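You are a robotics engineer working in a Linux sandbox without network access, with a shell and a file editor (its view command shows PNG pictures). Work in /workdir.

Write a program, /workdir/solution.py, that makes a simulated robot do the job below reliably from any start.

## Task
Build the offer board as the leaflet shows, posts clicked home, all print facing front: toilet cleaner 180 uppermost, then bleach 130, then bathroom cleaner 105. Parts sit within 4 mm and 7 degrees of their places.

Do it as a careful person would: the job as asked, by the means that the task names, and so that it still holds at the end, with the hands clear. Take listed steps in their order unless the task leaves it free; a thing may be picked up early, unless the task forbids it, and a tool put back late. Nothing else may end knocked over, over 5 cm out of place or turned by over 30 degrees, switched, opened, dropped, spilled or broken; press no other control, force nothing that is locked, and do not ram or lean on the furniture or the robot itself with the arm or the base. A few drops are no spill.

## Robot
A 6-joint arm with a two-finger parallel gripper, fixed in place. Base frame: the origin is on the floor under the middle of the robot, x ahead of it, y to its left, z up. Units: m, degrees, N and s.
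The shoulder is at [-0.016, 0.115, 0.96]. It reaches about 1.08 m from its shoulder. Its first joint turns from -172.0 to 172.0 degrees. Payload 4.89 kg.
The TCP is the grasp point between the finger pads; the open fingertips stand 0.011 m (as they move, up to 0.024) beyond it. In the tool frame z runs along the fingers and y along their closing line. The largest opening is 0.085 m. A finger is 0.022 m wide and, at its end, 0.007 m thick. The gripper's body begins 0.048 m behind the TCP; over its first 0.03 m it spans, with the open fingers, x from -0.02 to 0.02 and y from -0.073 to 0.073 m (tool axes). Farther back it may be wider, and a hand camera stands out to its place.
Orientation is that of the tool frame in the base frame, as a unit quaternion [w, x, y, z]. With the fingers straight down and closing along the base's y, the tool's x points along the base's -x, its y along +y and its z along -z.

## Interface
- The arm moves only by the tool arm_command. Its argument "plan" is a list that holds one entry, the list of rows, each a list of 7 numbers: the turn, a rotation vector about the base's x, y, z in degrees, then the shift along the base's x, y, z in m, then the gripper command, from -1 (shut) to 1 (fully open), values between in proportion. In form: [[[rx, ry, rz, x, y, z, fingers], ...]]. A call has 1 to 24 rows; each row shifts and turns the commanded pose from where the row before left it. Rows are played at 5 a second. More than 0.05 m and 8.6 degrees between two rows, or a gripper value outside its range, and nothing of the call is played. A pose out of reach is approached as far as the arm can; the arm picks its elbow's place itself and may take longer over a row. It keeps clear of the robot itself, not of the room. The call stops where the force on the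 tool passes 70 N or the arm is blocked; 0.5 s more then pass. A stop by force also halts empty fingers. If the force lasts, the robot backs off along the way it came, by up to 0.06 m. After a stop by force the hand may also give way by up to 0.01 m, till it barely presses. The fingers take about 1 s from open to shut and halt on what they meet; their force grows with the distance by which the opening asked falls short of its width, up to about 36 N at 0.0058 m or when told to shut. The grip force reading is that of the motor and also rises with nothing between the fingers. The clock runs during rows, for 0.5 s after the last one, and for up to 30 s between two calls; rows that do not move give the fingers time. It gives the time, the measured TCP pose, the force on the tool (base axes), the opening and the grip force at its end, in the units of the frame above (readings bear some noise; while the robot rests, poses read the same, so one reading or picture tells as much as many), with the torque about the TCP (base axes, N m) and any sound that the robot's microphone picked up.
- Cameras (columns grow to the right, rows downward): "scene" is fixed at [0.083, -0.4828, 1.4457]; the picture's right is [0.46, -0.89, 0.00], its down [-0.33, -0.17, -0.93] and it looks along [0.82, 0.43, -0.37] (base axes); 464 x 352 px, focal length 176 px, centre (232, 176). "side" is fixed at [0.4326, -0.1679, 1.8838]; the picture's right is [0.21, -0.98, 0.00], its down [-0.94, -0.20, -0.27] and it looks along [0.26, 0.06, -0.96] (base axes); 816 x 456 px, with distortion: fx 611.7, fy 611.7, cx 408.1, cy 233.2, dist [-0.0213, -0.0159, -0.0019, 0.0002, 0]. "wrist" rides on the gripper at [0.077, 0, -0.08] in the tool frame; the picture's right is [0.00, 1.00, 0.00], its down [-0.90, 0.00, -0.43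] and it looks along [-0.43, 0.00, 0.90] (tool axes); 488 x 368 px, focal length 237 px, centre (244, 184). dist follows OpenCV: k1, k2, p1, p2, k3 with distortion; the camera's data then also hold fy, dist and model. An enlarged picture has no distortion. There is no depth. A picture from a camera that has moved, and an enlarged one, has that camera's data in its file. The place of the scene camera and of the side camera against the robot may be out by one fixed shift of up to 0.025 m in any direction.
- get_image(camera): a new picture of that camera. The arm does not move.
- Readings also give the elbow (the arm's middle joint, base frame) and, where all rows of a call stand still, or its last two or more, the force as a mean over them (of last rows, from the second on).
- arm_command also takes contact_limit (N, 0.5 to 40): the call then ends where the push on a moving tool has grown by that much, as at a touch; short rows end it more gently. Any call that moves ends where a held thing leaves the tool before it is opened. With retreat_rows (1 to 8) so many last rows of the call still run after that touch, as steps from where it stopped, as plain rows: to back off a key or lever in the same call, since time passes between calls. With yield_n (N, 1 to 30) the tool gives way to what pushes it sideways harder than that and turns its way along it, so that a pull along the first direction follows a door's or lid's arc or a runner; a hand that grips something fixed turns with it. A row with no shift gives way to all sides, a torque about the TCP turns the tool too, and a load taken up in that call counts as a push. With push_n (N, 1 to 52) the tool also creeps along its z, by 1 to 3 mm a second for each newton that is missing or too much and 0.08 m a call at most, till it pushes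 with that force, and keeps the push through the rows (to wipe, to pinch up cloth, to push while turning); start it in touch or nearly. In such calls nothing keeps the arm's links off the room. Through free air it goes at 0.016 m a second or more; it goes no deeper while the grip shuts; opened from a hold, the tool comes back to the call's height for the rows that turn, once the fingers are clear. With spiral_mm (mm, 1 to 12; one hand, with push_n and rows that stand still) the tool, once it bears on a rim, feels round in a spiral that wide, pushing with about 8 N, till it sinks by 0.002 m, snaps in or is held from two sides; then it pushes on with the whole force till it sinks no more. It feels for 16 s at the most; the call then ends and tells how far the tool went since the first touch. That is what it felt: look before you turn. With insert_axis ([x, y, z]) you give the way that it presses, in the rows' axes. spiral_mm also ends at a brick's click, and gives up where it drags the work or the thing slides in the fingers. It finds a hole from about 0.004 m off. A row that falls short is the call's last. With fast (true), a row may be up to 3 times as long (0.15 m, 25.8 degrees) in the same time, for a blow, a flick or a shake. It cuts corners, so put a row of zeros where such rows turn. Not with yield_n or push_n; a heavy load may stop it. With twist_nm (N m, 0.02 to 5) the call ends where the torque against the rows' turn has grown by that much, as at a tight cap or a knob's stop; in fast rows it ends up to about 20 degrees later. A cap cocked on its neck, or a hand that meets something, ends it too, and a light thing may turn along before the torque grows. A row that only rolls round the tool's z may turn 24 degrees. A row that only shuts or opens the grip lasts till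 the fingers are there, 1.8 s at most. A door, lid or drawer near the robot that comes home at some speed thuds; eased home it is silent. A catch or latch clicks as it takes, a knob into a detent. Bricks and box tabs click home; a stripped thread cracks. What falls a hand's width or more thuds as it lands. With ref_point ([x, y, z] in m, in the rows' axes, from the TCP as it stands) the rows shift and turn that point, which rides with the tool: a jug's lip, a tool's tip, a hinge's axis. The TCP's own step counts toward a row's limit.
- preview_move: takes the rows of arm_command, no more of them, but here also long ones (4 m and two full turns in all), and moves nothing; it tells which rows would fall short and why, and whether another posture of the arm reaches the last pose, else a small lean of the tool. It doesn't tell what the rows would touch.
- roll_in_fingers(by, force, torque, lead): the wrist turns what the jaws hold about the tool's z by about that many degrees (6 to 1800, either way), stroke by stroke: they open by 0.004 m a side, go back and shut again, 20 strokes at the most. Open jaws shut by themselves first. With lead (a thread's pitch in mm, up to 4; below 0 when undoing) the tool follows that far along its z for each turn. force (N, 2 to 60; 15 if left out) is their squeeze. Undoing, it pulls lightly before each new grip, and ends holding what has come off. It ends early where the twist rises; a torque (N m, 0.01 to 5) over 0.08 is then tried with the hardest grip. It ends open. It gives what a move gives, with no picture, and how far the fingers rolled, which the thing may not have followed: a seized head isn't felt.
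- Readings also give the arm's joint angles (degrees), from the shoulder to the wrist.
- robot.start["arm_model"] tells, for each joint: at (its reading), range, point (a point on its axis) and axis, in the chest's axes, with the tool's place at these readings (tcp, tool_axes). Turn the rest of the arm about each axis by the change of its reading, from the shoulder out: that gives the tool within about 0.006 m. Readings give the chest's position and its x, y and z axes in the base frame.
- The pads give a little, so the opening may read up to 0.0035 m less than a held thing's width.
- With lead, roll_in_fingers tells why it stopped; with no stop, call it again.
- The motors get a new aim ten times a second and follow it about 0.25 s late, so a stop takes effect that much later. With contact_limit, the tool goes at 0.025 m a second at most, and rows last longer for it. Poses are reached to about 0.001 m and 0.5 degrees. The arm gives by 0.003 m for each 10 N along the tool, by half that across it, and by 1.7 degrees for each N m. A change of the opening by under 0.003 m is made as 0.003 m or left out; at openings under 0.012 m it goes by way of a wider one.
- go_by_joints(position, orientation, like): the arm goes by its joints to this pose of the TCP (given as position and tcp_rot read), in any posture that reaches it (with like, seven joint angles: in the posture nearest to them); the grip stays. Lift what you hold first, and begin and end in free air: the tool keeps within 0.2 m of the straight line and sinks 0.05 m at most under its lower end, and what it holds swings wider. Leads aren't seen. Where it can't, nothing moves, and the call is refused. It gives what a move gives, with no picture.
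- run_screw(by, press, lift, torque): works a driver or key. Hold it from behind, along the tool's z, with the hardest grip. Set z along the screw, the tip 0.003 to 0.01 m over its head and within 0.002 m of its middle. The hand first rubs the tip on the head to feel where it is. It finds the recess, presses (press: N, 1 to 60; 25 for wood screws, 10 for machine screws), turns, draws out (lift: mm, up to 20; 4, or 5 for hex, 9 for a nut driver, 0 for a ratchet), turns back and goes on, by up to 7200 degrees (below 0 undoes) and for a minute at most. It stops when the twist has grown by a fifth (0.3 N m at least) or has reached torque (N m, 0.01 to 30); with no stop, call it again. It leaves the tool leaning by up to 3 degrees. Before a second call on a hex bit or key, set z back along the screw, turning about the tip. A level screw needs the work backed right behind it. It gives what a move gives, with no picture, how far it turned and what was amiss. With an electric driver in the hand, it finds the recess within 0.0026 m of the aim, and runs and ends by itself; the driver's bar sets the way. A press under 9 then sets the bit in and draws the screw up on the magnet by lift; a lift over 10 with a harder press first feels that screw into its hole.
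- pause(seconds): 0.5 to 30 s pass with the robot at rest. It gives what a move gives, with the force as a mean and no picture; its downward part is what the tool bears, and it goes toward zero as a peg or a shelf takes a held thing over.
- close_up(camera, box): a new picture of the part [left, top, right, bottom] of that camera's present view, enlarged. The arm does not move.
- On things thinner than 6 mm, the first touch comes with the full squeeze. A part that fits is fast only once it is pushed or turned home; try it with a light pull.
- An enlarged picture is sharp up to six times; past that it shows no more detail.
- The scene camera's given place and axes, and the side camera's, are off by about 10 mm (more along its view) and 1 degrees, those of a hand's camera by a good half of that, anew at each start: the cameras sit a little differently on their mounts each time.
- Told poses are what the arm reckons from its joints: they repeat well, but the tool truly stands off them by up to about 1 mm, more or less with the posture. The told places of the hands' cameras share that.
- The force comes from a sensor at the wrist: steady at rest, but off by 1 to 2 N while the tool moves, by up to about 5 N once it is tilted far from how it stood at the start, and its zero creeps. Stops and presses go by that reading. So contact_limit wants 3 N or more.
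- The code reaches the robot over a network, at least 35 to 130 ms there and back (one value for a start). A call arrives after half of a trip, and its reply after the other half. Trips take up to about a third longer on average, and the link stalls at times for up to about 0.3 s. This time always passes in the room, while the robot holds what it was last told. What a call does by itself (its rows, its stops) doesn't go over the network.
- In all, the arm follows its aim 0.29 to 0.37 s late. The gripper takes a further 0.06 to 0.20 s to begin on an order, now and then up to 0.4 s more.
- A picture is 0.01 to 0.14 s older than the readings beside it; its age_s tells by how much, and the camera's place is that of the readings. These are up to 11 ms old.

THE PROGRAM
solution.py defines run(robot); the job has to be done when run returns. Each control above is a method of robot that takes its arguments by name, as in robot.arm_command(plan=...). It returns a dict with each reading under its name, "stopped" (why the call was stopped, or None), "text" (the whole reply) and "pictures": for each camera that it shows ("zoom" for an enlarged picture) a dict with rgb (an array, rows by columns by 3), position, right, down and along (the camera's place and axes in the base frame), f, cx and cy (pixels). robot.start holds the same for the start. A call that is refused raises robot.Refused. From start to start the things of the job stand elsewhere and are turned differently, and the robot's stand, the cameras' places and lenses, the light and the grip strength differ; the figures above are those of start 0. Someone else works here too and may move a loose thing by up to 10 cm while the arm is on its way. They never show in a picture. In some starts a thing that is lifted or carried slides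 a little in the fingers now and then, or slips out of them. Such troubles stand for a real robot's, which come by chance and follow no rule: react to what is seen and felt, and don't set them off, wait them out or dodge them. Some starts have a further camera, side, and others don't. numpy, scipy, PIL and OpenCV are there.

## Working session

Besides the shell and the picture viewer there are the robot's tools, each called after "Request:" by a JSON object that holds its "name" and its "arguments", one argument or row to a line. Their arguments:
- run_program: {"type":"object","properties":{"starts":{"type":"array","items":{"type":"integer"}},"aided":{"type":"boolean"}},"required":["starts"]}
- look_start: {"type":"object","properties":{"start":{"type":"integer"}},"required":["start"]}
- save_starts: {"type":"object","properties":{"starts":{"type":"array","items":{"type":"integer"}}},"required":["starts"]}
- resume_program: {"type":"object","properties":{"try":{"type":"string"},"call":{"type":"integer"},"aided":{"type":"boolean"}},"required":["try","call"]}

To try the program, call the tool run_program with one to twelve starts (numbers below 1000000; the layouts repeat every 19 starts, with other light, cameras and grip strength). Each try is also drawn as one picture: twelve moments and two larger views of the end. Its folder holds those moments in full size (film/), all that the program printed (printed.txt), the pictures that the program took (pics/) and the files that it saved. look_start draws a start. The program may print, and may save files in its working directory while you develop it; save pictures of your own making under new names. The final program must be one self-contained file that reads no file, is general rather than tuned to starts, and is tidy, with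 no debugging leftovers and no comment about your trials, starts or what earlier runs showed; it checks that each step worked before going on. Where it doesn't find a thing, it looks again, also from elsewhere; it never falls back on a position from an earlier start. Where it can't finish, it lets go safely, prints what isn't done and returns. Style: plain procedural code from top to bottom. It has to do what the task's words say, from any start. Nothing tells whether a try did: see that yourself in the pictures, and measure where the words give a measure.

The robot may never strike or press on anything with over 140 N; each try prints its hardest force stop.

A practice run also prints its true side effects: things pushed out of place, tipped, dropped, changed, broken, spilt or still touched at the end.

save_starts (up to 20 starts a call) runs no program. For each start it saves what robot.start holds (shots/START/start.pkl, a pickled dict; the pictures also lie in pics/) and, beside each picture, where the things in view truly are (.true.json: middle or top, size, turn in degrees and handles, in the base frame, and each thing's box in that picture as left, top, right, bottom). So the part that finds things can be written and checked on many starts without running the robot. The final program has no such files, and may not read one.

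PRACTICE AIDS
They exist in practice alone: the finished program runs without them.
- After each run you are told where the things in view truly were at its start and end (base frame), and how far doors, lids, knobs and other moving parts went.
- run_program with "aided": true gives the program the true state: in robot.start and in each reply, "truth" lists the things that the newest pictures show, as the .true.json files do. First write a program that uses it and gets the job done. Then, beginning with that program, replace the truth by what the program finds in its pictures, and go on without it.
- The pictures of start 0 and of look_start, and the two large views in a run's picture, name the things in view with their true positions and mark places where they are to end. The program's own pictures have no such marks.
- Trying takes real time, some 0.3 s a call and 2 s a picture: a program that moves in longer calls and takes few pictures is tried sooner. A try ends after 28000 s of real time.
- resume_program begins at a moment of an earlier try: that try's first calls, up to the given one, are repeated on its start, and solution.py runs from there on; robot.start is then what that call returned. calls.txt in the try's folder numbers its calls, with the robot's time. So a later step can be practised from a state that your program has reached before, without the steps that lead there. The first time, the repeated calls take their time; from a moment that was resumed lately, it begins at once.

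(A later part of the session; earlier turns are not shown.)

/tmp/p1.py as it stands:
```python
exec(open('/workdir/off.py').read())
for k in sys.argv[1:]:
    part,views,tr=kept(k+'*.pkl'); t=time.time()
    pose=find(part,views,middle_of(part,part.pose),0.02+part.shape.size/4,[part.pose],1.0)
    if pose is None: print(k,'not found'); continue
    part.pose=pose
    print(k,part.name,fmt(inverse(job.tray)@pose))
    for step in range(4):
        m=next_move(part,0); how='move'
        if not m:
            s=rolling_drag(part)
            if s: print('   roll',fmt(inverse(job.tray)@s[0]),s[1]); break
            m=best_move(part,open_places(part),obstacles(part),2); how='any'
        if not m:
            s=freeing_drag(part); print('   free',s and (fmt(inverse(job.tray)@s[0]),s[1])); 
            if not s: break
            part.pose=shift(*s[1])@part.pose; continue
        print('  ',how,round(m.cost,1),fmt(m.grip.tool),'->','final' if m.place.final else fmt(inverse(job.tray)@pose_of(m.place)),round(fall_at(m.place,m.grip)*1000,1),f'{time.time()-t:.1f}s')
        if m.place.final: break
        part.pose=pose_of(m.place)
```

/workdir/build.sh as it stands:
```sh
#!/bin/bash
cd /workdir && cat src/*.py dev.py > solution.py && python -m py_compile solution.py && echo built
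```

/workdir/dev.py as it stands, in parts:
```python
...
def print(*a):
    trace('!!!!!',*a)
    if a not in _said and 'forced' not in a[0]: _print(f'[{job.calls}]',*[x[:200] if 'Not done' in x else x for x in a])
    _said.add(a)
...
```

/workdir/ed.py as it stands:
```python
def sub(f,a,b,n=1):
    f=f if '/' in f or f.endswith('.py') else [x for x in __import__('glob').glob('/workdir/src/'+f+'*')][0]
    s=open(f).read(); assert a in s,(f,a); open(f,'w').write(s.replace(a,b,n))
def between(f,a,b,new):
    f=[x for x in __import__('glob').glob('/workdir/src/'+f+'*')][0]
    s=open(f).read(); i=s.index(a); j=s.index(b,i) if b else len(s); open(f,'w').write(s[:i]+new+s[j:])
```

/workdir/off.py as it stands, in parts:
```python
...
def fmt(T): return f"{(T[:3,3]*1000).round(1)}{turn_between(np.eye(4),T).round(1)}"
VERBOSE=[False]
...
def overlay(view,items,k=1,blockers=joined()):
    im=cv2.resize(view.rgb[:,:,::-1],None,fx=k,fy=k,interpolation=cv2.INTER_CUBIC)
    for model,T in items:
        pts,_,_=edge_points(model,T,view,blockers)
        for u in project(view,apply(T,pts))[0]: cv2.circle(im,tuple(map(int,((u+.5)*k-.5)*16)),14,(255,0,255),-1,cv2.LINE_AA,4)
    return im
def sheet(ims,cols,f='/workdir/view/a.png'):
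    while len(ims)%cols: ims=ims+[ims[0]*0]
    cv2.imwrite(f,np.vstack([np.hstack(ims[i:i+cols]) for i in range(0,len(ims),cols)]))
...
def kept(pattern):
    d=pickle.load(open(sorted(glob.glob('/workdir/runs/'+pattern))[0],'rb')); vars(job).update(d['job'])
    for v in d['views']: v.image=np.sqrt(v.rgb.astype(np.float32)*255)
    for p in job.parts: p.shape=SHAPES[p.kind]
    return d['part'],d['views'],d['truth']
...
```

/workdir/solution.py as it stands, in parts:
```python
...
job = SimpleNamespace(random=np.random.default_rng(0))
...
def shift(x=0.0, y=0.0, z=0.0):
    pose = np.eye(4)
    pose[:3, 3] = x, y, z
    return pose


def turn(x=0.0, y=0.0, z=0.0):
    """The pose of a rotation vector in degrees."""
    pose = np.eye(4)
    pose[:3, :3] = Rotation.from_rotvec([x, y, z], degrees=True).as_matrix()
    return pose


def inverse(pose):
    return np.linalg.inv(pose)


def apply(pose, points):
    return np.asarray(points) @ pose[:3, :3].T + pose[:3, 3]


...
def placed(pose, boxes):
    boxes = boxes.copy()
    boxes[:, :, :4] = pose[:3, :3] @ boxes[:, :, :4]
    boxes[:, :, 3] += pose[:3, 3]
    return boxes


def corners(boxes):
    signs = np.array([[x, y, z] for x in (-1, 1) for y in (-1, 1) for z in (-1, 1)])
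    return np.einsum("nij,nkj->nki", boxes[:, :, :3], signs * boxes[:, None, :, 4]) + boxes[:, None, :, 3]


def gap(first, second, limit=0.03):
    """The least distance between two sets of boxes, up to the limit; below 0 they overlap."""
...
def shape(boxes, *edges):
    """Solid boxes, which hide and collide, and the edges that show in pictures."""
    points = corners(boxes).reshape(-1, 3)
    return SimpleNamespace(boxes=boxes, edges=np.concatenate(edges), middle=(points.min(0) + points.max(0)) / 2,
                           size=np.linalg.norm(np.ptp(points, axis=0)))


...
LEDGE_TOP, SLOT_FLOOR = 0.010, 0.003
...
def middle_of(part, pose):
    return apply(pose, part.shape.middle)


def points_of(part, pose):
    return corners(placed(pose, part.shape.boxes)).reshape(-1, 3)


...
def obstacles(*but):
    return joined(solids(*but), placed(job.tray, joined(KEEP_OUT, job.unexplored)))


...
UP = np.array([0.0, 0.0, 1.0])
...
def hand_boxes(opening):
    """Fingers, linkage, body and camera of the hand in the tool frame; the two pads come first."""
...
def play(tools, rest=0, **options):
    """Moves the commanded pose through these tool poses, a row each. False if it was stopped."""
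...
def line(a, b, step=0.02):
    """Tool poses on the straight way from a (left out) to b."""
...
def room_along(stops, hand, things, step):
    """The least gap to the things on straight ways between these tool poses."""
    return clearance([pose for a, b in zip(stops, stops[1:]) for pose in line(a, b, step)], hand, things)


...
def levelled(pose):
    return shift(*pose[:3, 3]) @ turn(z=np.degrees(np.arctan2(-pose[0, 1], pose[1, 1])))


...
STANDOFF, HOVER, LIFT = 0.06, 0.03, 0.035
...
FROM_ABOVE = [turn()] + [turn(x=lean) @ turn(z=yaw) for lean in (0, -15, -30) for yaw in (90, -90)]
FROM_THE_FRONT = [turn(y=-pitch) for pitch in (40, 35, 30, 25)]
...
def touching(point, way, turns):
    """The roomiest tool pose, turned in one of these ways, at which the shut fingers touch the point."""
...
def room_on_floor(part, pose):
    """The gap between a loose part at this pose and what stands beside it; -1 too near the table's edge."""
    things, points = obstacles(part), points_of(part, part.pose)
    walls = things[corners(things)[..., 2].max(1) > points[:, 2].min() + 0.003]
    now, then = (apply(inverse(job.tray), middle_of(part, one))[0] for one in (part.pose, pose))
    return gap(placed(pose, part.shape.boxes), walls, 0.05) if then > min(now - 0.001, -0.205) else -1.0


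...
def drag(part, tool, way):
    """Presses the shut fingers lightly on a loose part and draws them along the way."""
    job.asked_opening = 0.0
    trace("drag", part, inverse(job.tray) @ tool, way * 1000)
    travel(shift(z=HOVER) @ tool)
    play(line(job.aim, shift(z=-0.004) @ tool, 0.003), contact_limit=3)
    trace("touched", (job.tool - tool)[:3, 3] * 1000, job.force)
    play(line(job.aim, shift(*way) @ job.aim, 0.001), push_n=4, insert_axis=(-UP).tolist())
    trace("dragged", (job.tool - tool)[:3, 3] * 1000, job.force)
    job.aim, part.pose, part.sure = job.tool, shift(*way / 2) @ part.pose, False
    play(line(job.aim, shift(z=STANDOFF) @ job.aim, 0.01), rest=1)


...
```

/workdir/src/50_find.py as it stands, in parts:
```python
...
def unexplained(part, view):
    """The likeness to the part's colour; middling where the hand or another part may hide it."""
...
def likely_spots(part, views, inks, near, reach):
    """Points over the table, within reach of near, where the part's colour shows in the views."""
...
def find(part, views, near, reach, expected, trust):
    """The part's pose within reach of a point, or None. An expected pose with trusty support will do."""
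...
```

```bash
cd /workdir && grep -E "drag |dragged|inspected|move|!!!" runs/039_start105/log.txt | sed 's/bathroom cleaner panel//; s/  */ /g' | awk '/ drag /{sub(/sure.*tilt [0-9]+\/[0-9]+/,""); sub(/drag \[[^]]*\]\[[^]]*\]/,"drag")}1' | cut -c1-130 | head -48
```

```text
[178] inspected [-70.3 16.8 7.6][ -0.1 -124. 0. ] sure err[ 0. -1. -0.] tilt 124/124
[178] drag  [-71.4 16.8 32.9][ 0.1 180. -0. ] [ -7.5 -13. 0. ]
[181] dragged [ -7.1 -12.7 -1.2] [1.7 2.3 4.8]
[189] inspected [-79.5 4.2 10.6][ 0.2 -128.7 -0.1] sure err[-0. -1. 2.] tilt 129/124
[189] drag  [-80.8 4.1 35.8][ 0.1 180. -0. ] [ 0. 45. 0.]
[193] dragged [-1. 43.9 -3.9] [ 0.4 -1.5 4.3]
[201] inspected [-77.5 49. 7.4][ 0. -123.4 -0.1] sure err[-0. -1. -0.] tilt 123/124
[201] drag  [-78.6 48.9 32.8][ 0.1 180. -0. ] [ 0. 45. 0.]
[205] dragged [ 0.1 44.6 -0.9] [ 0.5 -1.6 3.7]
[214] inspected [-78.3 93. 7.7][ 0. -124. -0.1] sure err[ 0. -1. 0.] tilt 124/124
[214] drag  [-84. 93. 35.1][ 0.1 145. -0. ] [ 0. 45. 0.]
[218] dragged [-0.4 45. -1.5] [ 2.5 -0.5 3.5]
[226] inspected [-78.3 138.1 7.4][ 0. -123. 0.1] sure err[-0. -0. -0.] tilt 123/124
[226] drag  [-79.4 140.4 35.1][ 110.3 -110.5 29.6] [-7.5 13. 0. ]
[231] dragged [-6.3 13. -0.8] [ 1.4 -1.7 5.6]
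[239] inspected [-86.1 149.2 7.8][ 0.3 -125.6 0.4] sure err[ 0. -1. -0.] tilt 126/124
[239] drag  [-87.2 149.2 33.2][ 0.1 180. -0. ] [ 0. 30. 0.]
[244] dragged [-0.7 29.8 -1.3] [ 0.4 -1.5 3.8]
[252] inspected [-84.7 177.9 7.4][ 0.3 -123.2 0.3] sure err[ 0. -2. -0.] tilt 123/124
[252] drag  [-85.8 177.9 32.8][ 0.1 180. -0. ] [ 0. 90. 0.]
[258] dragged [-0.2 90.4 -1. ] [ 0. -1.7 4.7]
[266] inspected [-85.1 267.4 7.4][ 0.4 -123. 0.3] sure err[ 0. -1. -0.] tilt 123/124
[266] drag  [-86.2 267.4 32.8][ 0.1 180. -0. ] [40. 0.3 0. ]
[270] dragged [39.7 -0.1 -1.1] [-1.7 1. 4.6]
[278] inspected [-66.9 266.9 7.5][ 0.5 -123.7 0.1] sure err[-0. -1. -0.] tilt 124/124
[278] drag  [-68. 266.9 32.9][ 0.1 180. -0. ] [ 0. 45. 0.]
[282] dragged [ 0.1 44.7 -1. ] [ 0.5 -2.1 3.9]
[290] inspected [-66.9 311.3 7.6][ 0.3 -123.2 0.5] sure err[ 0. -1. 0.] tilt 123/124
[290] drag  [-68. 311.3 33. ][ 0.1 180. -0. ] [-7.5 13. 0. ]
[293] dragged [-7. 13.2 -1.1] [ 1.2 -1.3 4.2]
[301] inspected [-73.7 324.1 7.4][ 0.4 -123.4 0.3] sure err[ 1. -0. -0.] tilt 123/124
[301] drag  [-74.8 324.1 32.8][ 0.1 180. -0. ] [40. 0.3 0. ]
[305] dragged [38.8 0.8 -1.1] [-1.8 -0.6 4.4]
[313] inspected [-56. 323.8 7.4][ 0.5 -123.8 0.4] sure err[ 1. -1. -0.] tilt 124/124
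[313] drag  [-57.2 323.8 32.7][ 0.1 180. -0. ] [-15. -26. 0.]
[317] dragged [-13.3 -27.4 -1.1] [0.4 1.5 3.5]
[325] inspected [-70.2 296.9 7.6][ 0.6 -123.6 0.4] sure err[ 0. -1. -0.] tilt 124/124
[325] drag  [-71.3 296.8 32.9][ 0.1 180. -0. ] [ 0. 45. 0.]
[329] dragged [-0.4 44.4 -1.1] [ 1.3 -1.6 3.9]
[337] inspected [-69.9 340.5 7.4][ 0.5 -123.1 0.6] sure err[ 0. -1. -0.] tilt 123/124
[337] drag  [-70.9 340.5 32.8][ 0.1 180. -0. ] [ -0. -45. 0.]
[341] dragged [ 0.2 -43.5 -0.9] [0. 1.8 5.4]
[349] inspected [-70.4 296.5 7.3][ 0.6 -123.6 0.2] sure err[ 0. -1. -0.] tilt 124/124
[349] drag  [-71.5 296.5 32.7][ 0.1 180. -0. ] [ 0. 30. 0.]
[353] dragged [ 0.4 28.6 -0.9] [ 0.7 -1.9 5.1]
[361] inspected [-70.2 326. 7.6][ 0.5 -123.3 0.5] sure err[ 0. -1. 0.] tilt 123/124
[361] drag  [-71.3 325.9 33. ][ 0.1 180. -0. ] [ 0. 60. 0.]
[366] dragged [ 0.4 60.3 -1.2] [ 1.6 -1.4 2.6]
```

View /workdir/runs/039_start105/film.png

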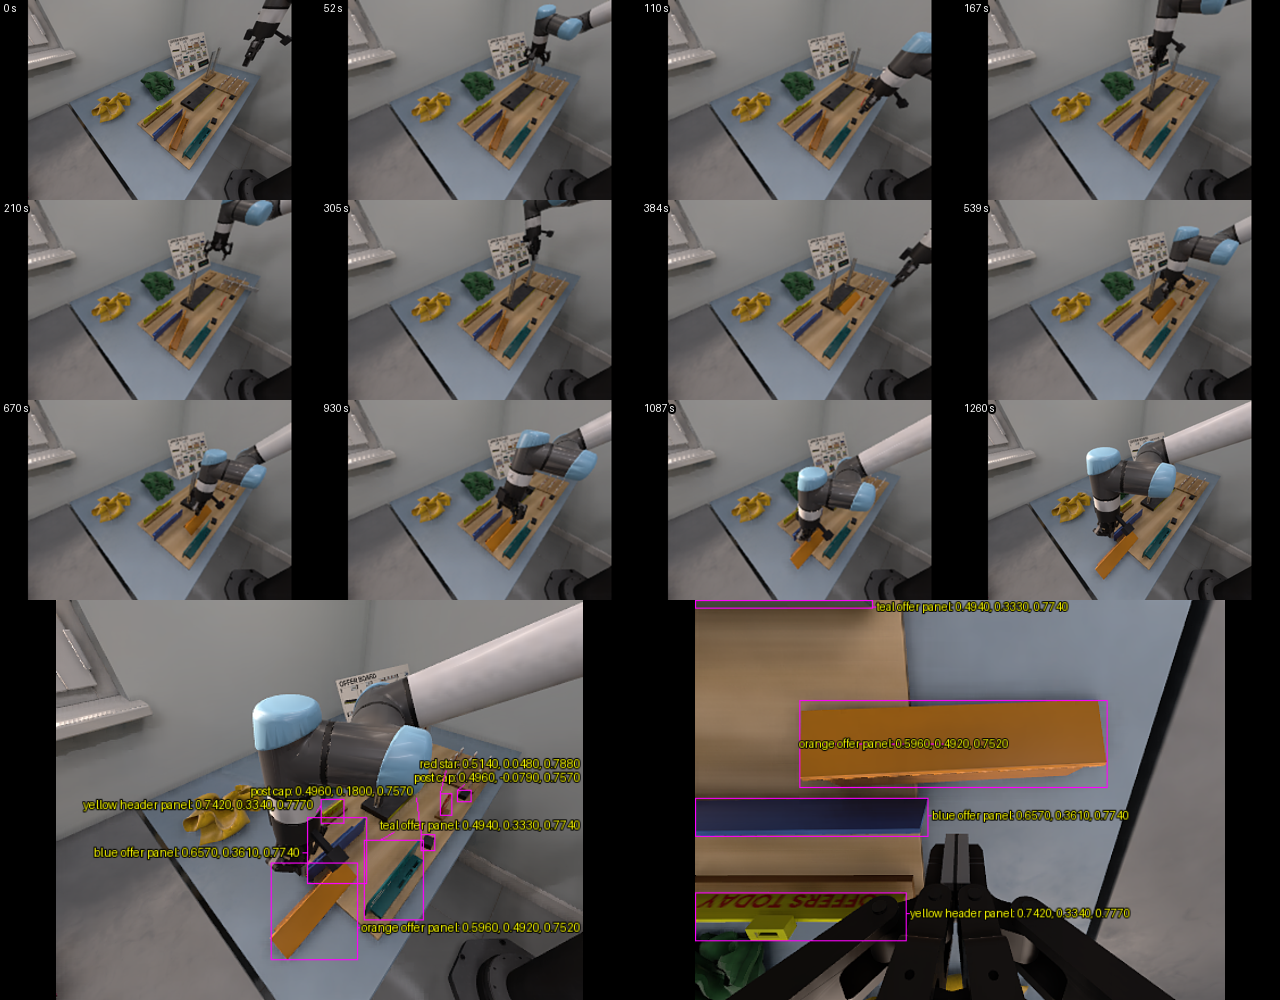

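```bash
cd /workdir && cat > /tmp/e4.py <<'E'
exec(open('ed.py').read())
between('70','def room_on_floor(','def freeing_drag','''def room_on_floor(part, pose):
    """The gap between a loose part at this pose and what stands beside it; -1 if it would leave the tray."""
    things, points = obstacles(part), points_of(part, part.pose)
    walls = things[corners(things)[..., 2].max(1) > points[:, 2].min() + 0.003]
    x, y, _ = apply(inverse(job.tray), [middle_of(part, part.pose), middle_of(part, pose)]).T
    now, then = np.maximum(-0.205 - x, np.abs(y) - 0.33)
    return gap(placed(pose, part.shape.boxes), walls, 0.05) if then < max(now + 0.001, 0) else -1.0


def first_free_drag(part, points, ways, press=-UP):
    """The first of the ways along which the shut fingers can drag one of the points, with their pose; else None."""
    tools = [touching(point, press, FROM_ABOVE + FROM_THE_FRONT[1::2] + [turn(y=20)]) for point in points]
    for way, tool in product(ways, tools):
        if room_along([shift(z=HOVER) @ tool, tool, shift(*way) @ tool], hand_boxes(0), obstacles(part), 0.01) > 0.002:
            return tool, way
    return None


def rolling_drag(part):
    """The drag that rolls a fallen panel onto its foot, with the fingers' rear edge on that foot; else None."""
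    toward_foot = -part.pose[:3, 2] * (1, 1, 0)
    if part.kind != "panel" or np.linalg.norm(toward_foot) < 0.5:
        return None
    toward_foot /= np.linalg.norm(toward_foot)
    lower, upper = (0.002, -0.028) if part.pose[2, 0] < 0 else (-0.028, 0.002)
    if room_on_floor(part, levelled(part.pose @ shift(x=lower)) @ shift(x=-lower)) < -0.005:
        return None
    points = apply(part.pose, [(upper, y, 0.004) for y in (0, 0.02, -0.02)])
    return first_free_drag(part, points, [0.045 * toward_foot], -UP - 0.2 * toward_foot)


''')
E
python /tmp/e4.py && ./build.sh && python /tmp/p1.py 037_start100/k0147 039_start105/k0266 039_start105/k0201 037_start109/k0171 && echo "RESUME=['037_start102/k0135_inspect.pkl','039_start105/k0266_inspect.pkl','037_start109/k0171_inspect.pkl','037_start104/k0121_inspect.pkl']; ONLY=True; ATTEMPTS=6" >> solution.py; head -2 runs/039_start105/calls.txt;  grep -n "^26[5-7] " runs/039_start105/calls.txt
```

```text
built
037_start100/k0147 bathroom cleaner panel [-103.8  286.3  -20. ][-0.1 90.   0.1]
   roll [-110.8  286.4   31.7][  0.1 180.   -0. ] [-0.045  -0.0001  0.    ]
039_start105/k0266 bathroom cleaner panel [-85.1 267.4   7.4][   0.4 -123.     0.3]
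   roll [-78.5 267.3  30.6][  0.1 180.   -0. ] [0.045  0.0003 0.    ]
039_start105/k0201 bathroom cleaner panel [-77.6  48.9   7.4][   0.  -123.4   -0.1]
   free ('[-78.7  48.9  32.8][  0.1 180.   -0. ]', array([-0.  , -0.03,  0.  ]))
   free ('[-78.6  18.9  32.8][  0.1 180.   -0. ]', array([-0.   , -0.015,  0.   ]))
   free ('[-78.6   3.9  32.8][  0.1 180.   -0. ]', array([0.  , 0.06, 0.  ]))
   free ('[-78.7  63.9  32.8][  0.1 180.   -0. ]', array([0.  , 0.03, 0.  ]))
037_start109/k0171 bathroom cleaner panel [-77.6 191.3 -21. ][ 3.9 56.  -7.2]
   free ('[-61.2 189.   31.9][ -0.1 180.    0. ]', array([0.  , 0.09, 0.  ]))
   free ('[-61.2 279.   31.9][ -0.1 180.    0. ]', array([-0.015,  0.026,  0.   ]))
   free ('[-76.2 305.   31.9][ -0.1 180.    0. ]', array([0.   , 0.015, 0.   ]))
   any 12.1 [-38.5  62.    5. ][84.9 35.2 35.2] -> [-125.  -20.  -20.][-0. 90. -0.] 0 22.4s
1 3.7 s arm_command
2 3.8 s close_up
265:265 742.0 s arm_command
266:266 742.1 s close_up
267:267 751.3 s arm_command
```

```bash
cd /workdir && python - <<'E'
exec(open('ed.py').read())
sub('70','[0.045 * toward_foot], -UP','np.outer((0.045, 0.035, 0.025), toward_foot), -UP')
E
cat > /tmp/p2.py <<'E'
exec(open('/workdir/off.py').read())
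for k in sys.argv[1:]:
    part,views,tr=kept(k+'*.pkl'); part.pose=find(part,views,middle_of(part,part.pose),0.02+part.shape.size/4,[part.pose],1.0)
    lower, upper = (0.002, -0.028) if part.pose[2, 0] < 0 else (-0.028, 0.002)
    up=levelled(part.pose @ shift(x=lower)) @ shift(x=-lower)
    print(k,fmt(inverse(job.tray)@up),room_on_floor(part,up),rolling_drag(part))
E
python /tmp/p2.py 039_start105/k0201 037_start109/k0171
```

```text
039_start105/k0201 [-34.1  49.  -16. ][ 0.  0. -0.] -0.016441746702659424 None
037_start109/k0171 [-78.5 191.4 -22.6][ 0.   0.  -7.9] 0.005785406346205847 (array([[-1.    , -0.0014,  0.    ,  0.6612],
       [-0.0014,  1.    ,  0.    ,  0.1408],
       [-0.    ,  0.    , -1.    ,  0.798 ],
       [ 0.    ,  0.    ,  0.    ,  1.    ]]), array([-0.0347,  0.0048, -0.    ]))
```

```bash
cd /workdir && ./build.sh && echo "RESUME=['037_start102/k0135_inspect.pkl','039_start105/k0266_inspect.pkl','037_start109/k0171_inspect.pkl','037_start104/k0121_inspect.pkl']; ONLY=True; ATTEMPTS=6" >> solution.py
```

```text
built
```

Request:
{"name": "resume_program", "arguments": {
  "try": "039_start105",
  "call": 266
}}

```text
start 105: the program ran to its end; ended at 1034 s after 87 calls; force stops 0; side effects: none; picture: runs/040_start105/film.png
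truly, at the start (base frame, m): orange offer panel middle [0.582, 0.35, 0.774], turned -73.0 degrees; figure one tile middle [0.545, -0.195, 0.771], turned -90.0 degrees; figure zero tile middle [0.593, -0.253, 0.771], turned -90.0 degrees; figure five tile middle [0.497, -0.311, 0.771], turned -90.0 degrees; blue offer panel middle [0.657, 0.36, 0.774], turned 91.0 degrees; figure one tile middle [0.497, -0.137, 0.771], turned -90.0 degrees; figure three tile middle [0.545, -0.311, 0.771], turned -90.0 degrees; figure zero tile middle [0.593, -0.195, 0.771], turned -90.0 degrees; teal offer panel middle [0.494, 0.333, 0.774], turned -90.0 degrees; figure one tile middle [0.593, -0.311, 0.771], turned -90.0 degrees; figure eight tile middle [0.497, -0.253, 0.771], turned -90.0 degrees; figure zero tile middle [0.545, -0.137, 0.771], turned -90.0 degrees; yellow header panel middle [0.742, 0.333, 0.777], turned -90.0 degrees; post cap middle [0.496, 0.179, 0.757], turned -77.0 degrees; post cap middle [0.496, -0.08, 0.757], turned 88.0 degrees; red star middle [0.512, 0.048, 0.788], turned -90.0 degrees
truly, at the end (base frame, m): orange offer panel middle [0.6, 0.239, 0.776], turned -96.0 degrees; figure one tile middle [0.545, -0.195, 0.771], turned -90.0 degrees; figure zero tile middle [0.593, -0.252, 0.771], turned -90.0 degrees; figure five tile middle [0.497, -0.311, 0.771], turned -90.0 degrees; blue offer panel middle [0.657, 0.361, 0.774], turned 91.0 degrees; figure one tile middle [0.497, -0.137, 0.771], turned -90.0 degrees; figure three tile middle [0.545, -0.311, 0.771], turned -90.0 degrees; figure zero tile middle [0.593, -0.192, 0.774], turned -90.0 degrees; teal offer panel middle [0.494, 0.333, 0.774], turned -90.0 degrees; figure one tile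 middle [0.593, -0.311, 0.771], turned -90.0 degrees; figure eight tile middle [0.497, -0.253, 0.771], turned -90.0 degrees; figure zero tile middle [0.545, -0.137, 0.771], turned -90.0 degrees; yellow header panel middle [0.742, 0.333, 0.777], turned -90.0 degrees; post cap middle [0.496, 0.179, 0.757], turned -77.0 degrees; post cap middle [0.496, -0.08, 0.757], turned 88.0 degrees; red star middle [0.514, 0.048, 0.788], turned -90.0 degrees
039_start105/k0266_inspect.pkl
[305] bathroom cleaner panel: it slipped out of the fingers
RESULT False
{'arm_command': 260.5, 'all': 682, 'close_up': 9.9, 'get_image': 0.4}
```

Request:
{"name": "resume_program", "arguments": {
  "try": "037_start109",
  "call": 171
}}

```text
start 109: the program ran to its end; ended at 627 s after 69 calls; force stops 0; side effects: none; picture: runs/041_start109/film.png
truly, at the start (base frame, m): orange offer panel middle [0.672, 0.233, 0.774], turned -90.0 degrees; figure one tile middle [0.645, -0.295, 0.771], turned -90.0 degrees; figure zero tile middle [0.693, -0.353, 0.771], turned -90.0 degrees; figure five tile middle [0.597, -0.411, 0.771], turned -90.0 degrees; blue offer panel middle [0.773, 0.315, 0.774], turned -84.0 degrees; figure one tile middle [0.597, -0.237, 0.771], turned -90.0 degrees; figure three tile middle [0.645, -0.411, 0.771], turned -90.0 degrees; figure zero tile middle [0.693, -0.295, 0.771], turned -90.0 degrees; teal offer panel middle [0.594, 0.233, 0.774], turned -90.0 degrees; figure one tile middle [0.693, -0.411, 0.771], turned -90.0 degrees; figure eight tile middle [0.597, -0.353, 0.771], turned -90.0 degrees; figure zero tile middle [0.645, -0.237, 0.771], turned -90.0 degrees; yellow header panel middle [0.842, 0.233, 0.777], turned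 -90.0 degrees; post cap middle [0.627, 0.089, 0.757], turned -112.0 degrees; post cap middle [0.862, -0.122, 0.757], turned -28.0 degrees; red star middle [0.612, -0.052, 0.788], turned -90.0 degrees
truly, at the end (base frame, m): orange offer panel middle [0.749, -0.052, 0.796], turned -90.0 degrees; figure one tile middle [0.645, -0.295, 0.771], turned -90.0 degrees; figure zero tile middle [0.693, -0.353, 0.771], turned -90.0 degrees; figure five tile middle [0.597, -0.411, 0.771], turned -90.0 degrees; blue offer panel middle [0.773, 0.315, 0.774], turned -84.0 degrees; figure one tile middle [0.597, -0.237, 0.771], turned -90.0 degrees; figure three tile middle [0.645, -0.411, 0.771], turned -90.0 degrees; figure zero tile middle [0.693, -0.295, 0.771], turned -90.0 degrees; teal offer panel middle [0.593, 0.233, 0.774], turned -90.0 degrees; figure one tile middle [0.693, -0.411, 0.771], turned -90.0 degrees; figure eight tile middle [0.597, -0.353, 0.771], turned -90.0 degrees; figure zero tile middle [0.645, -0.237, 0.771], turned -90.0 degrees; yellow header panel middle [0.842, 0.233, 0.777], turned -90.0 degrees; post cap middle [0.627, 0.089, 0.757], turned -112.0 degrees; post cap middle [0.862, -0.122, 0.757], turned -28.0 degrees; red star middle [0.612, -0.052, 0.788], turned -90.0 degrees
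037_start109/k0171_inspect.pkl
RESULT True
{'arm_command': 214.9, 'all': 631, 'close_up': 6.2, 'get_image': 0.4}
```

Request:
{"name": "resume_program", "arguments": {
  "try": "037_start102",
  "call": 135
}}

```text
start 102: the program ran to its end; ended at 608 s after 74 calls; force stops 0; side effects: none; picture: runs/042_start102/film.png
truly, at the start (base frame, m): orange offer panel middle [0.522, 0.333, 0.774], turned -90.0 degrees; figure one tile middle [0.495, -0.195, 0.771], turned -90.0 degrees; figure zero tile middle [0.543, -0.253, 0.771], turned -90.0 degrees; figure five tile middle [0.447, -0.311, 0.771], turned -90.0 degrees; blue offer panel middle [0.625, 0.35, 0.774], turned -108.0 degrees; figure one tile middle [0.447, -0.137, 0.771], turned -90.0 degrees; figure three tile middle [0.495, -0.311, 0.771], turned -90.0 degrees; figure zero tile middle [0.543, -0.195, 0.771], turned -90.0 degrees; teal offer panel middle [0.434, 0.368, 0.774], turned 81.0 degrees; figure one tile middle [0.543, -0.311, 0.771], turned -90.0 degrees; figure eight tile middle [0.447, -0.253, 0.771], turned -90.0 degrees; figure zero tile middle [0.495, -0.137, 0.771], turned -90.0 degrees; yellow header panel middle [0.692, 0.333, 0.777], turned -90.0 degrees; post cap middle [0.423, 0.208, 0.757], turned 117.0 degrees; post cap middle [0.392, -0.075, 0.752], turned -87.0 degrees; red star middle [0.462, 0.048, 0.788], turned -90.0 degrees
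truly, at the end (base frame, m): orange offer panel middle [0.553, 0.309, 0.764], turned -90.0 degrees; figure one tile middle [0.495, -0.195, 0.771], turned -90.0 degrees; figure zero tile middle [0.543, -0.253, 0.771], turned -90.0 degrees; figure five tile middle [0.447, -0.311, 0.771], turned -90.0 degrees; blue offer panel middle [0.624, 0.35, 0.774], turned -108.0 degrees; figure one tile middle [0.447, -0.137, 0.771], turned -90.0 degrees; figure three tile middle [0.495, -0.311, 0.771], turned -90.0 degrees; figure zero tile middle [0.543, -0.195, 0.771], turned -90.0 degrees; teal offer panel middle [0.434, 0.368, 0.774], turned 81.0 degrees; figure one tile middle [0.543, -0.311, 0.771], turned -90.0 degrees; figure eight tile middle [0.447, -0.253, 0.771], turned -90.0 degrees; figure zero tile middle [0.495, -0.137, 0.771], turned -90.0 degrees; yellow header panel middle [0.692, 0.333, 0.777], turned -90.0 degrees; post cap middle [0.423, 0.208, 0.757], turned 117.0 degrees; post cap middle [0.392, -0.075, 0.752], turned -87.0 degrees; red star middle [0.462, 0.048, 0.788], turned -90.0 degrees
037_start102/k0135_inspect.pkl
RESULT False
{'arm_command': 248.0, 'all': 315, 'close_up': 8.0, 'get_image': 0.3}
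```

```bash
cd /workdir && cat > dl.sh <<'E'
#!/bin/bash
# short log of moves
grep -E "${2:-drag |dragged|inspected|move|!!!}" /workdir/runs/$1/log.txt | sed -E 's/ for the [a-z]+( cleaner)?//; s/ cleaner//; s/  */ /g; s/\[ /[/g; s/(drag|move) (.*) \[[^]]*\]\[[^]]*\] sure( err\[[^]]*\] tilt [0-9]+\/[0-9]+)?/\1/' | cut -c1-140
E
chmod +x dl.sh; for r in 040_start105 041_start109 042_start102; do echo $r; ./dl.sh $r; done
```

```text
040_start105
[273] inspected bathroom panel [-85.1 267.6 7.4][0.4 -123.2 0.2] sure
[273] drag [-78.5 267.5 30.6][0.1 180. -0. ] [45. 0.3 0. ]
[277] dragged [45. -0.1 -14.2] [-0.2 0.3 0.8]
[285] inspected bathroom panel [-91.8 267.3 7.4][0.4 -126.6 0.1] sure
[285] drag [-85.2 267.2 30.4][0.1 180. -0. ] [45. 0.2 0. ]
[289] dragged [45.1 0. -8.5] [-0.1 0.5 0.5]
[297] inspected bathroom panel [-55.4 267.1 -20.5][-0.3 -0.8 -2. ] sure
[297] move 0.222 [0. 18. 48.9][-127.3 127.3 -0. ] to final
[305] !!!!! bathroom panel: it slipped out of the fingers
[320] inspected bathroom panel [-78.9 191.6 -20.8][4.1 57.9 -7.5] sure
[320] drag [-101.2 193.3 28.8][0.1 180. -0. ] [-34.6 5. -0. ]
[324] dragged [-33.5 3.5 -27. ] [4.4 -1.2 5. ]
[333] inspected bathroom panel [-78.7 191.5 -20.6][4.2 58.1 -7.6] sure
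[333] drag [-100.9 193.2 29. ][0.1 180. -0. ] [-34.6 5.1 -0. ]
[338] dragged [-34.9 3.4 -27.2] [2.8 1. 3.3]
[347] inspected bathroom panel [-77.5 191.6 -20.2][4.3 57.3 -7.9] sure
[347] drag [-100. 193.4 29.2][0.1 180. -0. ] [-34.6 5.3 -0. ]
[351] dragged [-33.6 6.6 -27.4] [4.2 -0.2 5.7]
[352] !!!!! RESULT False bathroom panel [-94.8 194.3 -20.2][4.3 57.3 -7.9]
041_start109
[178] inspected bathroom panel [-77.6 191.4 -21. ][3.8 55.8 -7.3] sure
[178] drag [-100.9 193.1 28.2][-0.1 180. 0. ] [-34.7 4.8 -0. ]
[182] dragged [-33.8 3.2 -25.7] [3. -0.9 4.6]
[192] inspected bathroom panel [-70.4 189.8 -21.3][5.2 51.8 -10.7] sure
[192] drag [-95.2 194.9 26.9][-0.1 180. 0. ] [-44.1 8.9 -0. ]
[196] dragged [-43.7 8.7 -24.5] [2.3 -1.3 4.4]
[205] inspected bathroom panel [-66. 188.4 -21.3][5.9 48.6 -13.1] sure
[205] drag [-92. 194.5 26.2][-0.1 180. 0. ] [-43.7 10.8 -0. ]
[209] dragged [-44.7 8.6 -23.7] [3.3 -0.4 4.5]
[219] inspected bathroom panel [-60.3 187.5 -22. ][0. -0. -12.2] sure
[219] move 0.222 [0. -18. 48.9][127.3 127.3 -0. ] to final
[239] !!!!! RESULT True bathroom panel [-0.1 -0.5 0.3][0. 0. 0.] sure
042_start102
[142] inspected bathroom panel [-90.9 261.2 -20. ][0. 90. -0.] sure
[142] drag [-97.9 261.2 31.7][-0. 180. 0.] [-45. 0.1 0. ]
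[146] dragged [-42.3 -0.7 -29.3] [4.1 -1. 4.4]
[154] inspected bathroom panel [-88.7 260.9 -20. ][-0.1 90. 0.1] sure
[154] drag [-95.7 260.9 31.7][-0. 180. 0.] [-45. -0. 0.]
[158] dragged [-45. -0. -29.2] [4.5 -0.9 4.7]
[166] inspected bathroom panel [-87.6 261. -20. ][-0. 90. 0.] sure
[166] drag [-94.6 261. 31.7][-0. 180. 0.] [-45. 0. 0.]
[170] dragged [-44.5 -0.3 -29. ] [4.5 -1. 4.6]
[179] inspected bathroom panel [-86.9 260.9 -20. ][0. 90. -0.] sure
[179] drag [-93.9 260.9 31.7][-0. 180. 0.] [-45. 0.1 0. ]
[183] dragged [-43.9 0.4 -29.1] [2.7 0.2 2.7]
[191] inspected bathroom panel [-86.1 260.8 -20. ][0. 90. -0.] sure
[191] drag [-93.1 260.8 31.7][-0. 180. 0.] [-45. 0.1 0. ]
[195] dragged [-43.8 0.2 -29. ] [4. -0.1 4.3]
[203] inspected bathroom panel [-84.7 260.5 -20. ][0.1 90. -0.1] sure
[203] drag [-91.7 260.5 31.7][-0. 180. 0.] [-45. 0.1 0. ]
[207] dragged [-45.7 -0.3 -29.2] [2.4 0.2 2.4]
[208] !!!!! RESULT False bathroom panel [-107.2 260.5 -20. ][0.1 90. -0.1]
```

```bash
cd /workdir && for r in 038_start102 039_start105 040_start105 041_start109 042_start102; do echo $r; grep -E "touched" runs/$r/log.txt | head -7 | tr '\n' ' '; echo; done
```

```text
038_start102
[144] touched [ 2.  -0.9  0.7] [0.2 0.4 1.1] 
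039_start105
[180] touched [ 0.2 -0.6 -1.1] [-0.2 -0.5  0.3] [191] touched [-0.2 -1.4 -3.9] [ 0.8 -0.1  0.3] [203] touched [ 0.3  0.  -0.7] [0.7 0.  0.6] [216] touched [ 0.2  0.3 -1.4] [1.1 0.8 0.7] [230] touched [ 0.9 -0.1 -0.7] [0.9 0.6 0.9] [242] touched [-1.   1.  -1.2] [0.1 0.6 0.9] [254] touched [-0.2  0.6 -0.8] [0.4 0.3 0.4] 
040_start105
[275] touched [ 0.3 -0.4  1.3] [ 0.  -0.2  1. ] [287] touched [ 0.2 -0.1  1.4] [0.4 0.3 0.7] [322] touched [0.6 0.2 0.6] [-0.1 -0.2  2.1] [336] touched [ 0.1 -0.4  0.2] [ 0.3 -0.2  0.6] [349] touched [-0.4  0.2 -0.6] [ 0.2  0.  -0.2] 
041_start109
[180] touched [-0.1  0.4 -3.7] [-0.7  0.1  1.3] [194] touched [-0.4 -0.   1.5] [ 0.   0.  -0.8] [207] touched [-0.8  0.1 -5.6] [-0.7  0.2  1. ] 
042_start102
[144] touched [ 0.9 -0.9  1. ] [ 0.2 -0.1  0.9] [156] touched [-1.4 -0.2  0.8] [0.4 0.3 0.9] [168] touched [-1.8 -0.1  0.9] [0.5 0.4 0.8] [181] touched [0.8 0.6 0.8] [0.3 0.  1.3] [193] touched [-0.1  0.1  0.9] [0.3 0.  1. ] [205] touched [-1.4 -0.3  0.8] [0.1 0.4 1.1] 
```

```bash
cd /workdir && python - <<'E'
exec(open('ed.py').read())
sub('70','(upper, y, 0.004)','(upper, y, 0.007)')
sub('70','play(line(job.aim, shift(*way) @ job.aim, 0.001), push_n=4,','play([job.aim] * 5 + line(job.aim, shift(*way) @ job.aim, 0.0025), push_n=5,')
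E
./build.sh && echo "RESUME=['037_start102/k0135_inspect.pkl','039_start105/k0266_inspect.pkl','037_start109/k0171_inspect.pkl','037_start104/k0121_inspect.pkl']; ONLY=True; ATTEMPTS=3" >> solution.py
```

```text
built
```

Request:
{"name": "resume_program", "arguments": {
  "try": "037_start102",
  "call": 135
}}

```text
start 102: the program ran to its end; ended at 453 s after 34 calls; force stops 0; side effects: none; picture: runs/043_start102/film.png
truly, at the start (base frame, m): orange offer panel middle [0.522, 0.333, 0.774], turned -90.0 degrees; figure one tile middle [0.495, -0.195, 0.771], turned -90.0 degrees; figure zero tile middle [0.543, -0.253, 0.771], turned -90.0 degrees; figure five tile middle [0.447, -0.311, 0.771], turned -90.0 degrees; blue offer panel middle [0.625, 0.35, 0.774], turned -108.0 degrees; figure one tile middle [0.447, -0.137, 0.771], turned -90.0 degrees; figure three tile middle [0.495, -0.311, 0.771], turned -90.0 degrees; figure zero tile middle [0.543, -0.195, 0.771], turned -90.0 degrees; teal offer panel middle [0.434, 0.368, 0.774], turned 81.0 degrees; figure one tile middle [0.543, -0.311, 0.771], turned -90.0 degrees; figure eight tile middle [0.447, -0.253, 0.771], turned -90.0 degrees; figure zero tile middle [0.495, -0.137, 0.771], turned -90.0 degrees; yellow header panel middle [0.692, 0.333, 0.777], turned -90.0 degrees; post cap middle [0.423, 0.208, 0.757], turned 117.0 degrees; post cap middle [0.392, -0.075, 0.752], turned -87.0 degrees; red star middle [0.462, 0.048, 0.788], turned -90.0 degrees
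truly, at the end (base frame, m): orange offer panel middle [0.549, 0.31, 0.764], turned -90.0 degrees; figure one tile middle [0.495, -0.195, 0.771], turned -90.0 degrees; figure zero tile middle [0.543, -0.253, 0.771], turned -90.0 degrees; figure five tile middle [0.447, -0.311, 0.771], turned -90.0 degrees; blue offer panel middle [0.625, 0.35, 0.774], turned -108.0 degrees; figure one tile middle [0.447, -0.137, 0.771], turned -90.0 degrees; figure three tile middle [0.495, -0.311, 0.771], turned -90.0 degrees; figure zero tile middle [0.543, -0.195, 0.771], turned -90.0 degrees; teal offer panel middle [0.434, 0.368, 0.774], turned 81.0 degrees; figure one tile middle [0.543, -0.311, 0.771], turned -90.0 degrees; figure eight tile middle [0.447, -0.253, 0.771], turned -90.0 degrees; figure zero tile middle [0.495, -0.137, 0.771], turned -90.0 degrees; yellow header panel middle [0.692, 0.333, 0.777], turned -90.0 degrees; post cap middle [0.423, 0.208, 0.757], turned 117.0 degrees; post cap middle [0.392, -0.075, 0.752], turned -87.0 degrees; red star middle [0.462, 0.048, 0.788], turned -90.0 degrees
037_start102/k0135_inspect.pkl
RESULT False
{'arm_command': 91.6, 'all': 366, 'close_up': 3.9, 'get_image': 0.4}
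```

```bash
cd /workdir && ./dl.sh 043_start102 "drag|touched|inspected|move|!!!"
```

```text
[142] inspected bathroom panel [-90.9 261.2 -20. ][0.1 90. -0.1] sure
[142] drag [-94.9 261.2 31.7][-0. 180. 0.] [-45. 0.1 0. ]
[144] touched [2.1 -0.6 0.8] [0. -0.2 0.6]
[145] dragged [-43.8 -0.3 -16.9] [0. -0.2 0.1]
[153] inspected bathroom panel [-90.1 261.3 -20. ][0. 90. -0.] sure
[153] drag [-94.1 261.3 31.7][-0. 180. 0.] [-45. 0.1 0. ]
[155] touched [0.7 -0.7 0.7] [0.2 0.2 0.8]
[156] dragged [-44.4 -0.5 -17.4] [0.4 0.2 0. ]
[164] inspected bathroom panel [-88.9 261.2 -20. ][0. 90. -0.] sure
[164] drag [-92.9 261.2 31.7][-0. 180. 0.] [-45. 0.1 0. ]
[166] touched [0.6 -0. 0.8] [0.3 0.2 1. ]
[167] dragged [-45.5 0.1 -19.8] [0.8 0.3 0.1]
[168] !!!!! RESULT False bathroom panel [-111.4 261.2 -20. ][0. 90. -0.]
```

```bash
cd /workdir && python - <<'E'
exec(open('ed.py').read())
between('70','def rolling_drag','def freeing_drag','''def rolling_drag(part):
    """The drag that rolls a fallen panel onto its foot, by the upper end of that foot; else None.

    On its back, the flat of the fingertips takes the ledge's corner. Face down, only their rear edge may bear on it.
    """
    toward_foot = -part.pose[:3, 2] * (1, 1, 0)
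    if part.kind != "panel" or np.linalg.norm(toward_foot) < 0.5:
        return None
    toward_foot /= np.linalg.norm(toward_foot)
    face_down = part.pose[2, 0] > 0
    pivot, x, z = (-0.028, 0.002, 0.006) if face_down else (0.002, -0.028, LEDGE_TOP)
    if room_on_floor(part, levelled(part.pose @ shift(x=pivot)) @ shift(x=-pivot)) < -0.005:
        return None
    points = apply(part.pose, [(x, y, z) for y in (0, 0.02, -0.02)])
    return first_free_drag(part, points, np.outer((0.045, 0.035, 0.025), toward_foot), -UP - 0.2 * toward_foot * face_down)


''')
sub('70','play([job.aim] * 5 + line(job.aim, shift(*way) @ job.aim, 0.0025), push_n=5,','play([job.aim] * 4 + line(job.aim, shift(*way) @ job.aim, 0.001), push_n=4,')
E
./build.sh && echo "RESUME=['037_start102/k0135_inspect.pkl','039_start105/k0266_inspect.pkl','037_start109/k0171_inspect.pkl','037_start104/k0121_inspect.pkl']; ONLY=True; ATTEMPTS=3" >> solution.py
```

```text
built
```

Request:
{"name": "resume_program", "arguments": {
  "try": "037_start109",
  "call": 171
}}

```text
start 109: the program ran to its end; ended at 617 s after 68 calls; force stops 0; side effects: none; picture: runs/044_start109/film.png
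truly, at the start (base frame, m): orange offer panel middle [0.672, 0.233, 0.774], turned -90.0 degrees; figure one tile middle [0.645, -0.295, 0.771], turned -90.0 degrees; figure zero tile middle [0.693, -0.353, 0.771], turned -90.0 degrees; figure five tile middle [0.597, -0.411, 0.771], turned -90.0 degrees; blue offer panel middle [0.773, 0.315, 0.774], turned -84.0 degrees; figure one tile middle [0.597, -0.237, 0.771], turned -90.0 degrees; figure three tile middle [0.645, -0.411, 0.771], turned -90.0 degrees; figure zero tile middle [0.693, -0.295, 0.771], turned -90.0 degrees; teal offer panel middle [0.594, 0.233, 0.774], turned -90.0 degrees; figure one tile middle [0.693, -0.411, 0.771], turned -90.0 degrees; figure eight tile middle [0.597, -0.353, 0.771], turned -90.0 degrees; figure zero tile middle [0.645, -0.237, 0.771], turned -90.0 degrees; yellow header panel middle [0.842, 0.233, 0.777], turned -90.0 degrees; post cap middle [0.627, 0.089, 0.757], turned -112.0 degrees; post cap middle [0.862, -0.122, 0.757], turned -28.0 degrees; red star middle [0.612, -0.052, 0.788], turned -90.0 degrees
truly, at the end (base frame, m): orange offer panel middle [0.749, -0.051, 0.796], turned -90.0 degrees; figure one tile middle [0.645, -0.295, 0.771], turned -90.0 degrees; figure zero tile middle [0.693, -0.353, 0.771], turned -90.0 degrees; figure five tile middle [0.597, -0.411, 0.771], turned -90.0 degrees; blue offer panel middle [0.773, 0.315, 0.774], turned -84.0 degrees; figure one tile middle [0.597, -0.237, 0.771], turned -90.0 degrees; figure three tile middle [0.645, -0.411, 0.771], turned -90.0 degrees; figure zero tile middle [0.693, -0.295, 0.771], turned -90.0 degrees; teal offer panel middle [0.594, 0.233, 0.774], turned -90.0 degrees; figure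 one tile middle [0.693, -0.411, 0.771], turned -90.0 degrees; figure eight tile middle [0.597, -0.353, 0.771], turned -90.0 degrees; figure zero tile middle [0.645, -0.237, 0.771], turned -90.0 degrees; yellow header panel middle [0.842, 0.233, 0.777], turned -90.0 degrees; post cap middle [0.615, 0.09, 0.757], turned -98.0 degrees; post cap middle [0.862, -0.122, 0.757], turned -28.0 degrees; red star middle [0.612, -0.052, 0.788], turned -90.0 degrees
037_start109/k0171_inspect.pkl
RESULT True
{'arm_command': 151.8, 'all': 501, 'close_up': 9.2, 'get_image': 0.4}
```

```bash
cd /workdir && ./dl.sh 044_start109 "drag|touched|inspected|move|!!!"
```

```text
[178] inspected bathroom panel [-77.6 191.3 -21.1][3.8 55.8 -7.2] sure
[178] drag [-85. 192.3 31.4][-0.1 180. 0. ] [-44.6 6.1 -0. ]
[180] touched [-0.1 0.2 1.2] [-1. -0.7 0.9]
[183] dragged [-43.8 4.3 -17.9] [2.1 -1. 4. ]
[192] inspected bathroom panel LOST
[219] inspected bathroom panel [-98.9 194. -22. ][-0. -0. -7.5] sure
[219] move 0.222 [0. -18. 48.9][-127.3 -127.3 0. ] to final
[238] !!!!! RESULT True bathroom panel [0. 0.1 0.4][0. 0. 0.] sure
```

```bash
cd /workdir && python - <<'E'
exec(open('ed.py').read())
between('70','    if room_on_floor(part, levelled(part.pose @ shift(x=pivot))','def freeing_drag','''    upright = levelled(part.pose @ shift(x=pivot)) @ shift(x=-pivot)
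    if room_on_floor(part, upright) < -0.005:
        return None
    points = apply(part.pose, [(x, y, z) for y in (0, 0.02, -0.02)])
    way = toward_foot * ((apply(upright, (x, 0, z)) - points[0]) @ toward_foot)
    return first_free_drag(part, points, (way, 0.8 * way), -UP - 0.2 * toward_foot * face_down)


''')
E
grep -E "^\[(192|19[0-9]|2[01][0-9])\] (find bath|seen bath|inspected bath)" runs/044_start109/log.txt | cut -c1-220
cat > /tmp/v1.py <<'E'
exec(open('/workdir/off.py').read())
part,views,tr=kept(sys.argv[1]+'*.pkl'); VERBOSE[0]=True
mid=middle_of(part,part.pose)
inks=[unexplained(part,v) for v in views]
print(len(views),[ (apply(inverse(job.tray),s)*1000).round() for s in likely_spots(part,views,inks,mid,0.02+part.shape.size/4)])
p=find(part,views,mid,0.02+part.shape.size/4,[part.pose],1.0)
print(p is not None and fmt(inverse(job.tray)@p))
sheet([overlay(v,[(part.shape,part.pose if p is None else p)]) for v in views]+[cv2.cvtColor((i*255).astype(np.uint8),cv2.COLOR_GRAY2BGR) for i in inks],len(views))
E
python /tmp/v1.py 044_start109/k0192
```

```text
[192] find bathroom cleaner panel [0.19/0.30/-1, 0.58/0.95/87, 0.58/0.95/87, 0.26/0.59/6, 0.31/0.73/11, 0.58/0.95/87, 0.58/0.95/87, 0.58/0.95/87, 0.39/0.84/37]
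[192] inspected bathroom cleaner panel LOST
[199] find bathroom cleaner panel [0.18/-0.09/-0, 0.56/0.93/71, 0.24/0.55/3, 0.25/0.59/4, 0.29/0.64/8, 0.56/0.93/71, 0.56/0.93/71, 0.56/0.93/71, 0.33/0.83/18]
[199] seen bathroom cleaner panel LOST
[212] find bathroom cleaner panel [0.11/-0.08/-0, 0.56/0.91/83, 0.36/0.80/33, 0.39/0.72/37, 0.39/0.72/38, 0.56/0.91/82, 0.56/0.91/83, 0.56/0.91/84, 0.48/0.74/33]
[212] seen bathroom cleaner panel [-98.7 193.9 -22. ][-0.  -0.  -7.6]
[219] find bathroom cleaner panel [0.58/0.93/94, 0.58/0.93/94, 0.21/0.51/1, 0.32/0.75/11, 0.32/0.66/13, 0.58/0.93/93, 0.58/0.93/93, 0.58/0.93/93, 0.58/0.93/93]
[219] inspected bathroom cleaner panel [-98.9 194.  -22. ][-0.  -0.  -7.5] sure
3 [array([-115.,  141.,  -12.]), array([-103.,  240.,  -12.])]
find bathroom cleaner panel ['0.19/0.30/-1', '0.58/0.95/87', '0.31/0.63/11', '0.29/0.59/9', '0.33/0.73/9', '0.58/0.95/87', '0.58/0.95/87', '0.58/0.95/87', '0.58/0.95/87']
[-85.9 207.9 -22.2][-127.2    9.   120.2]
```

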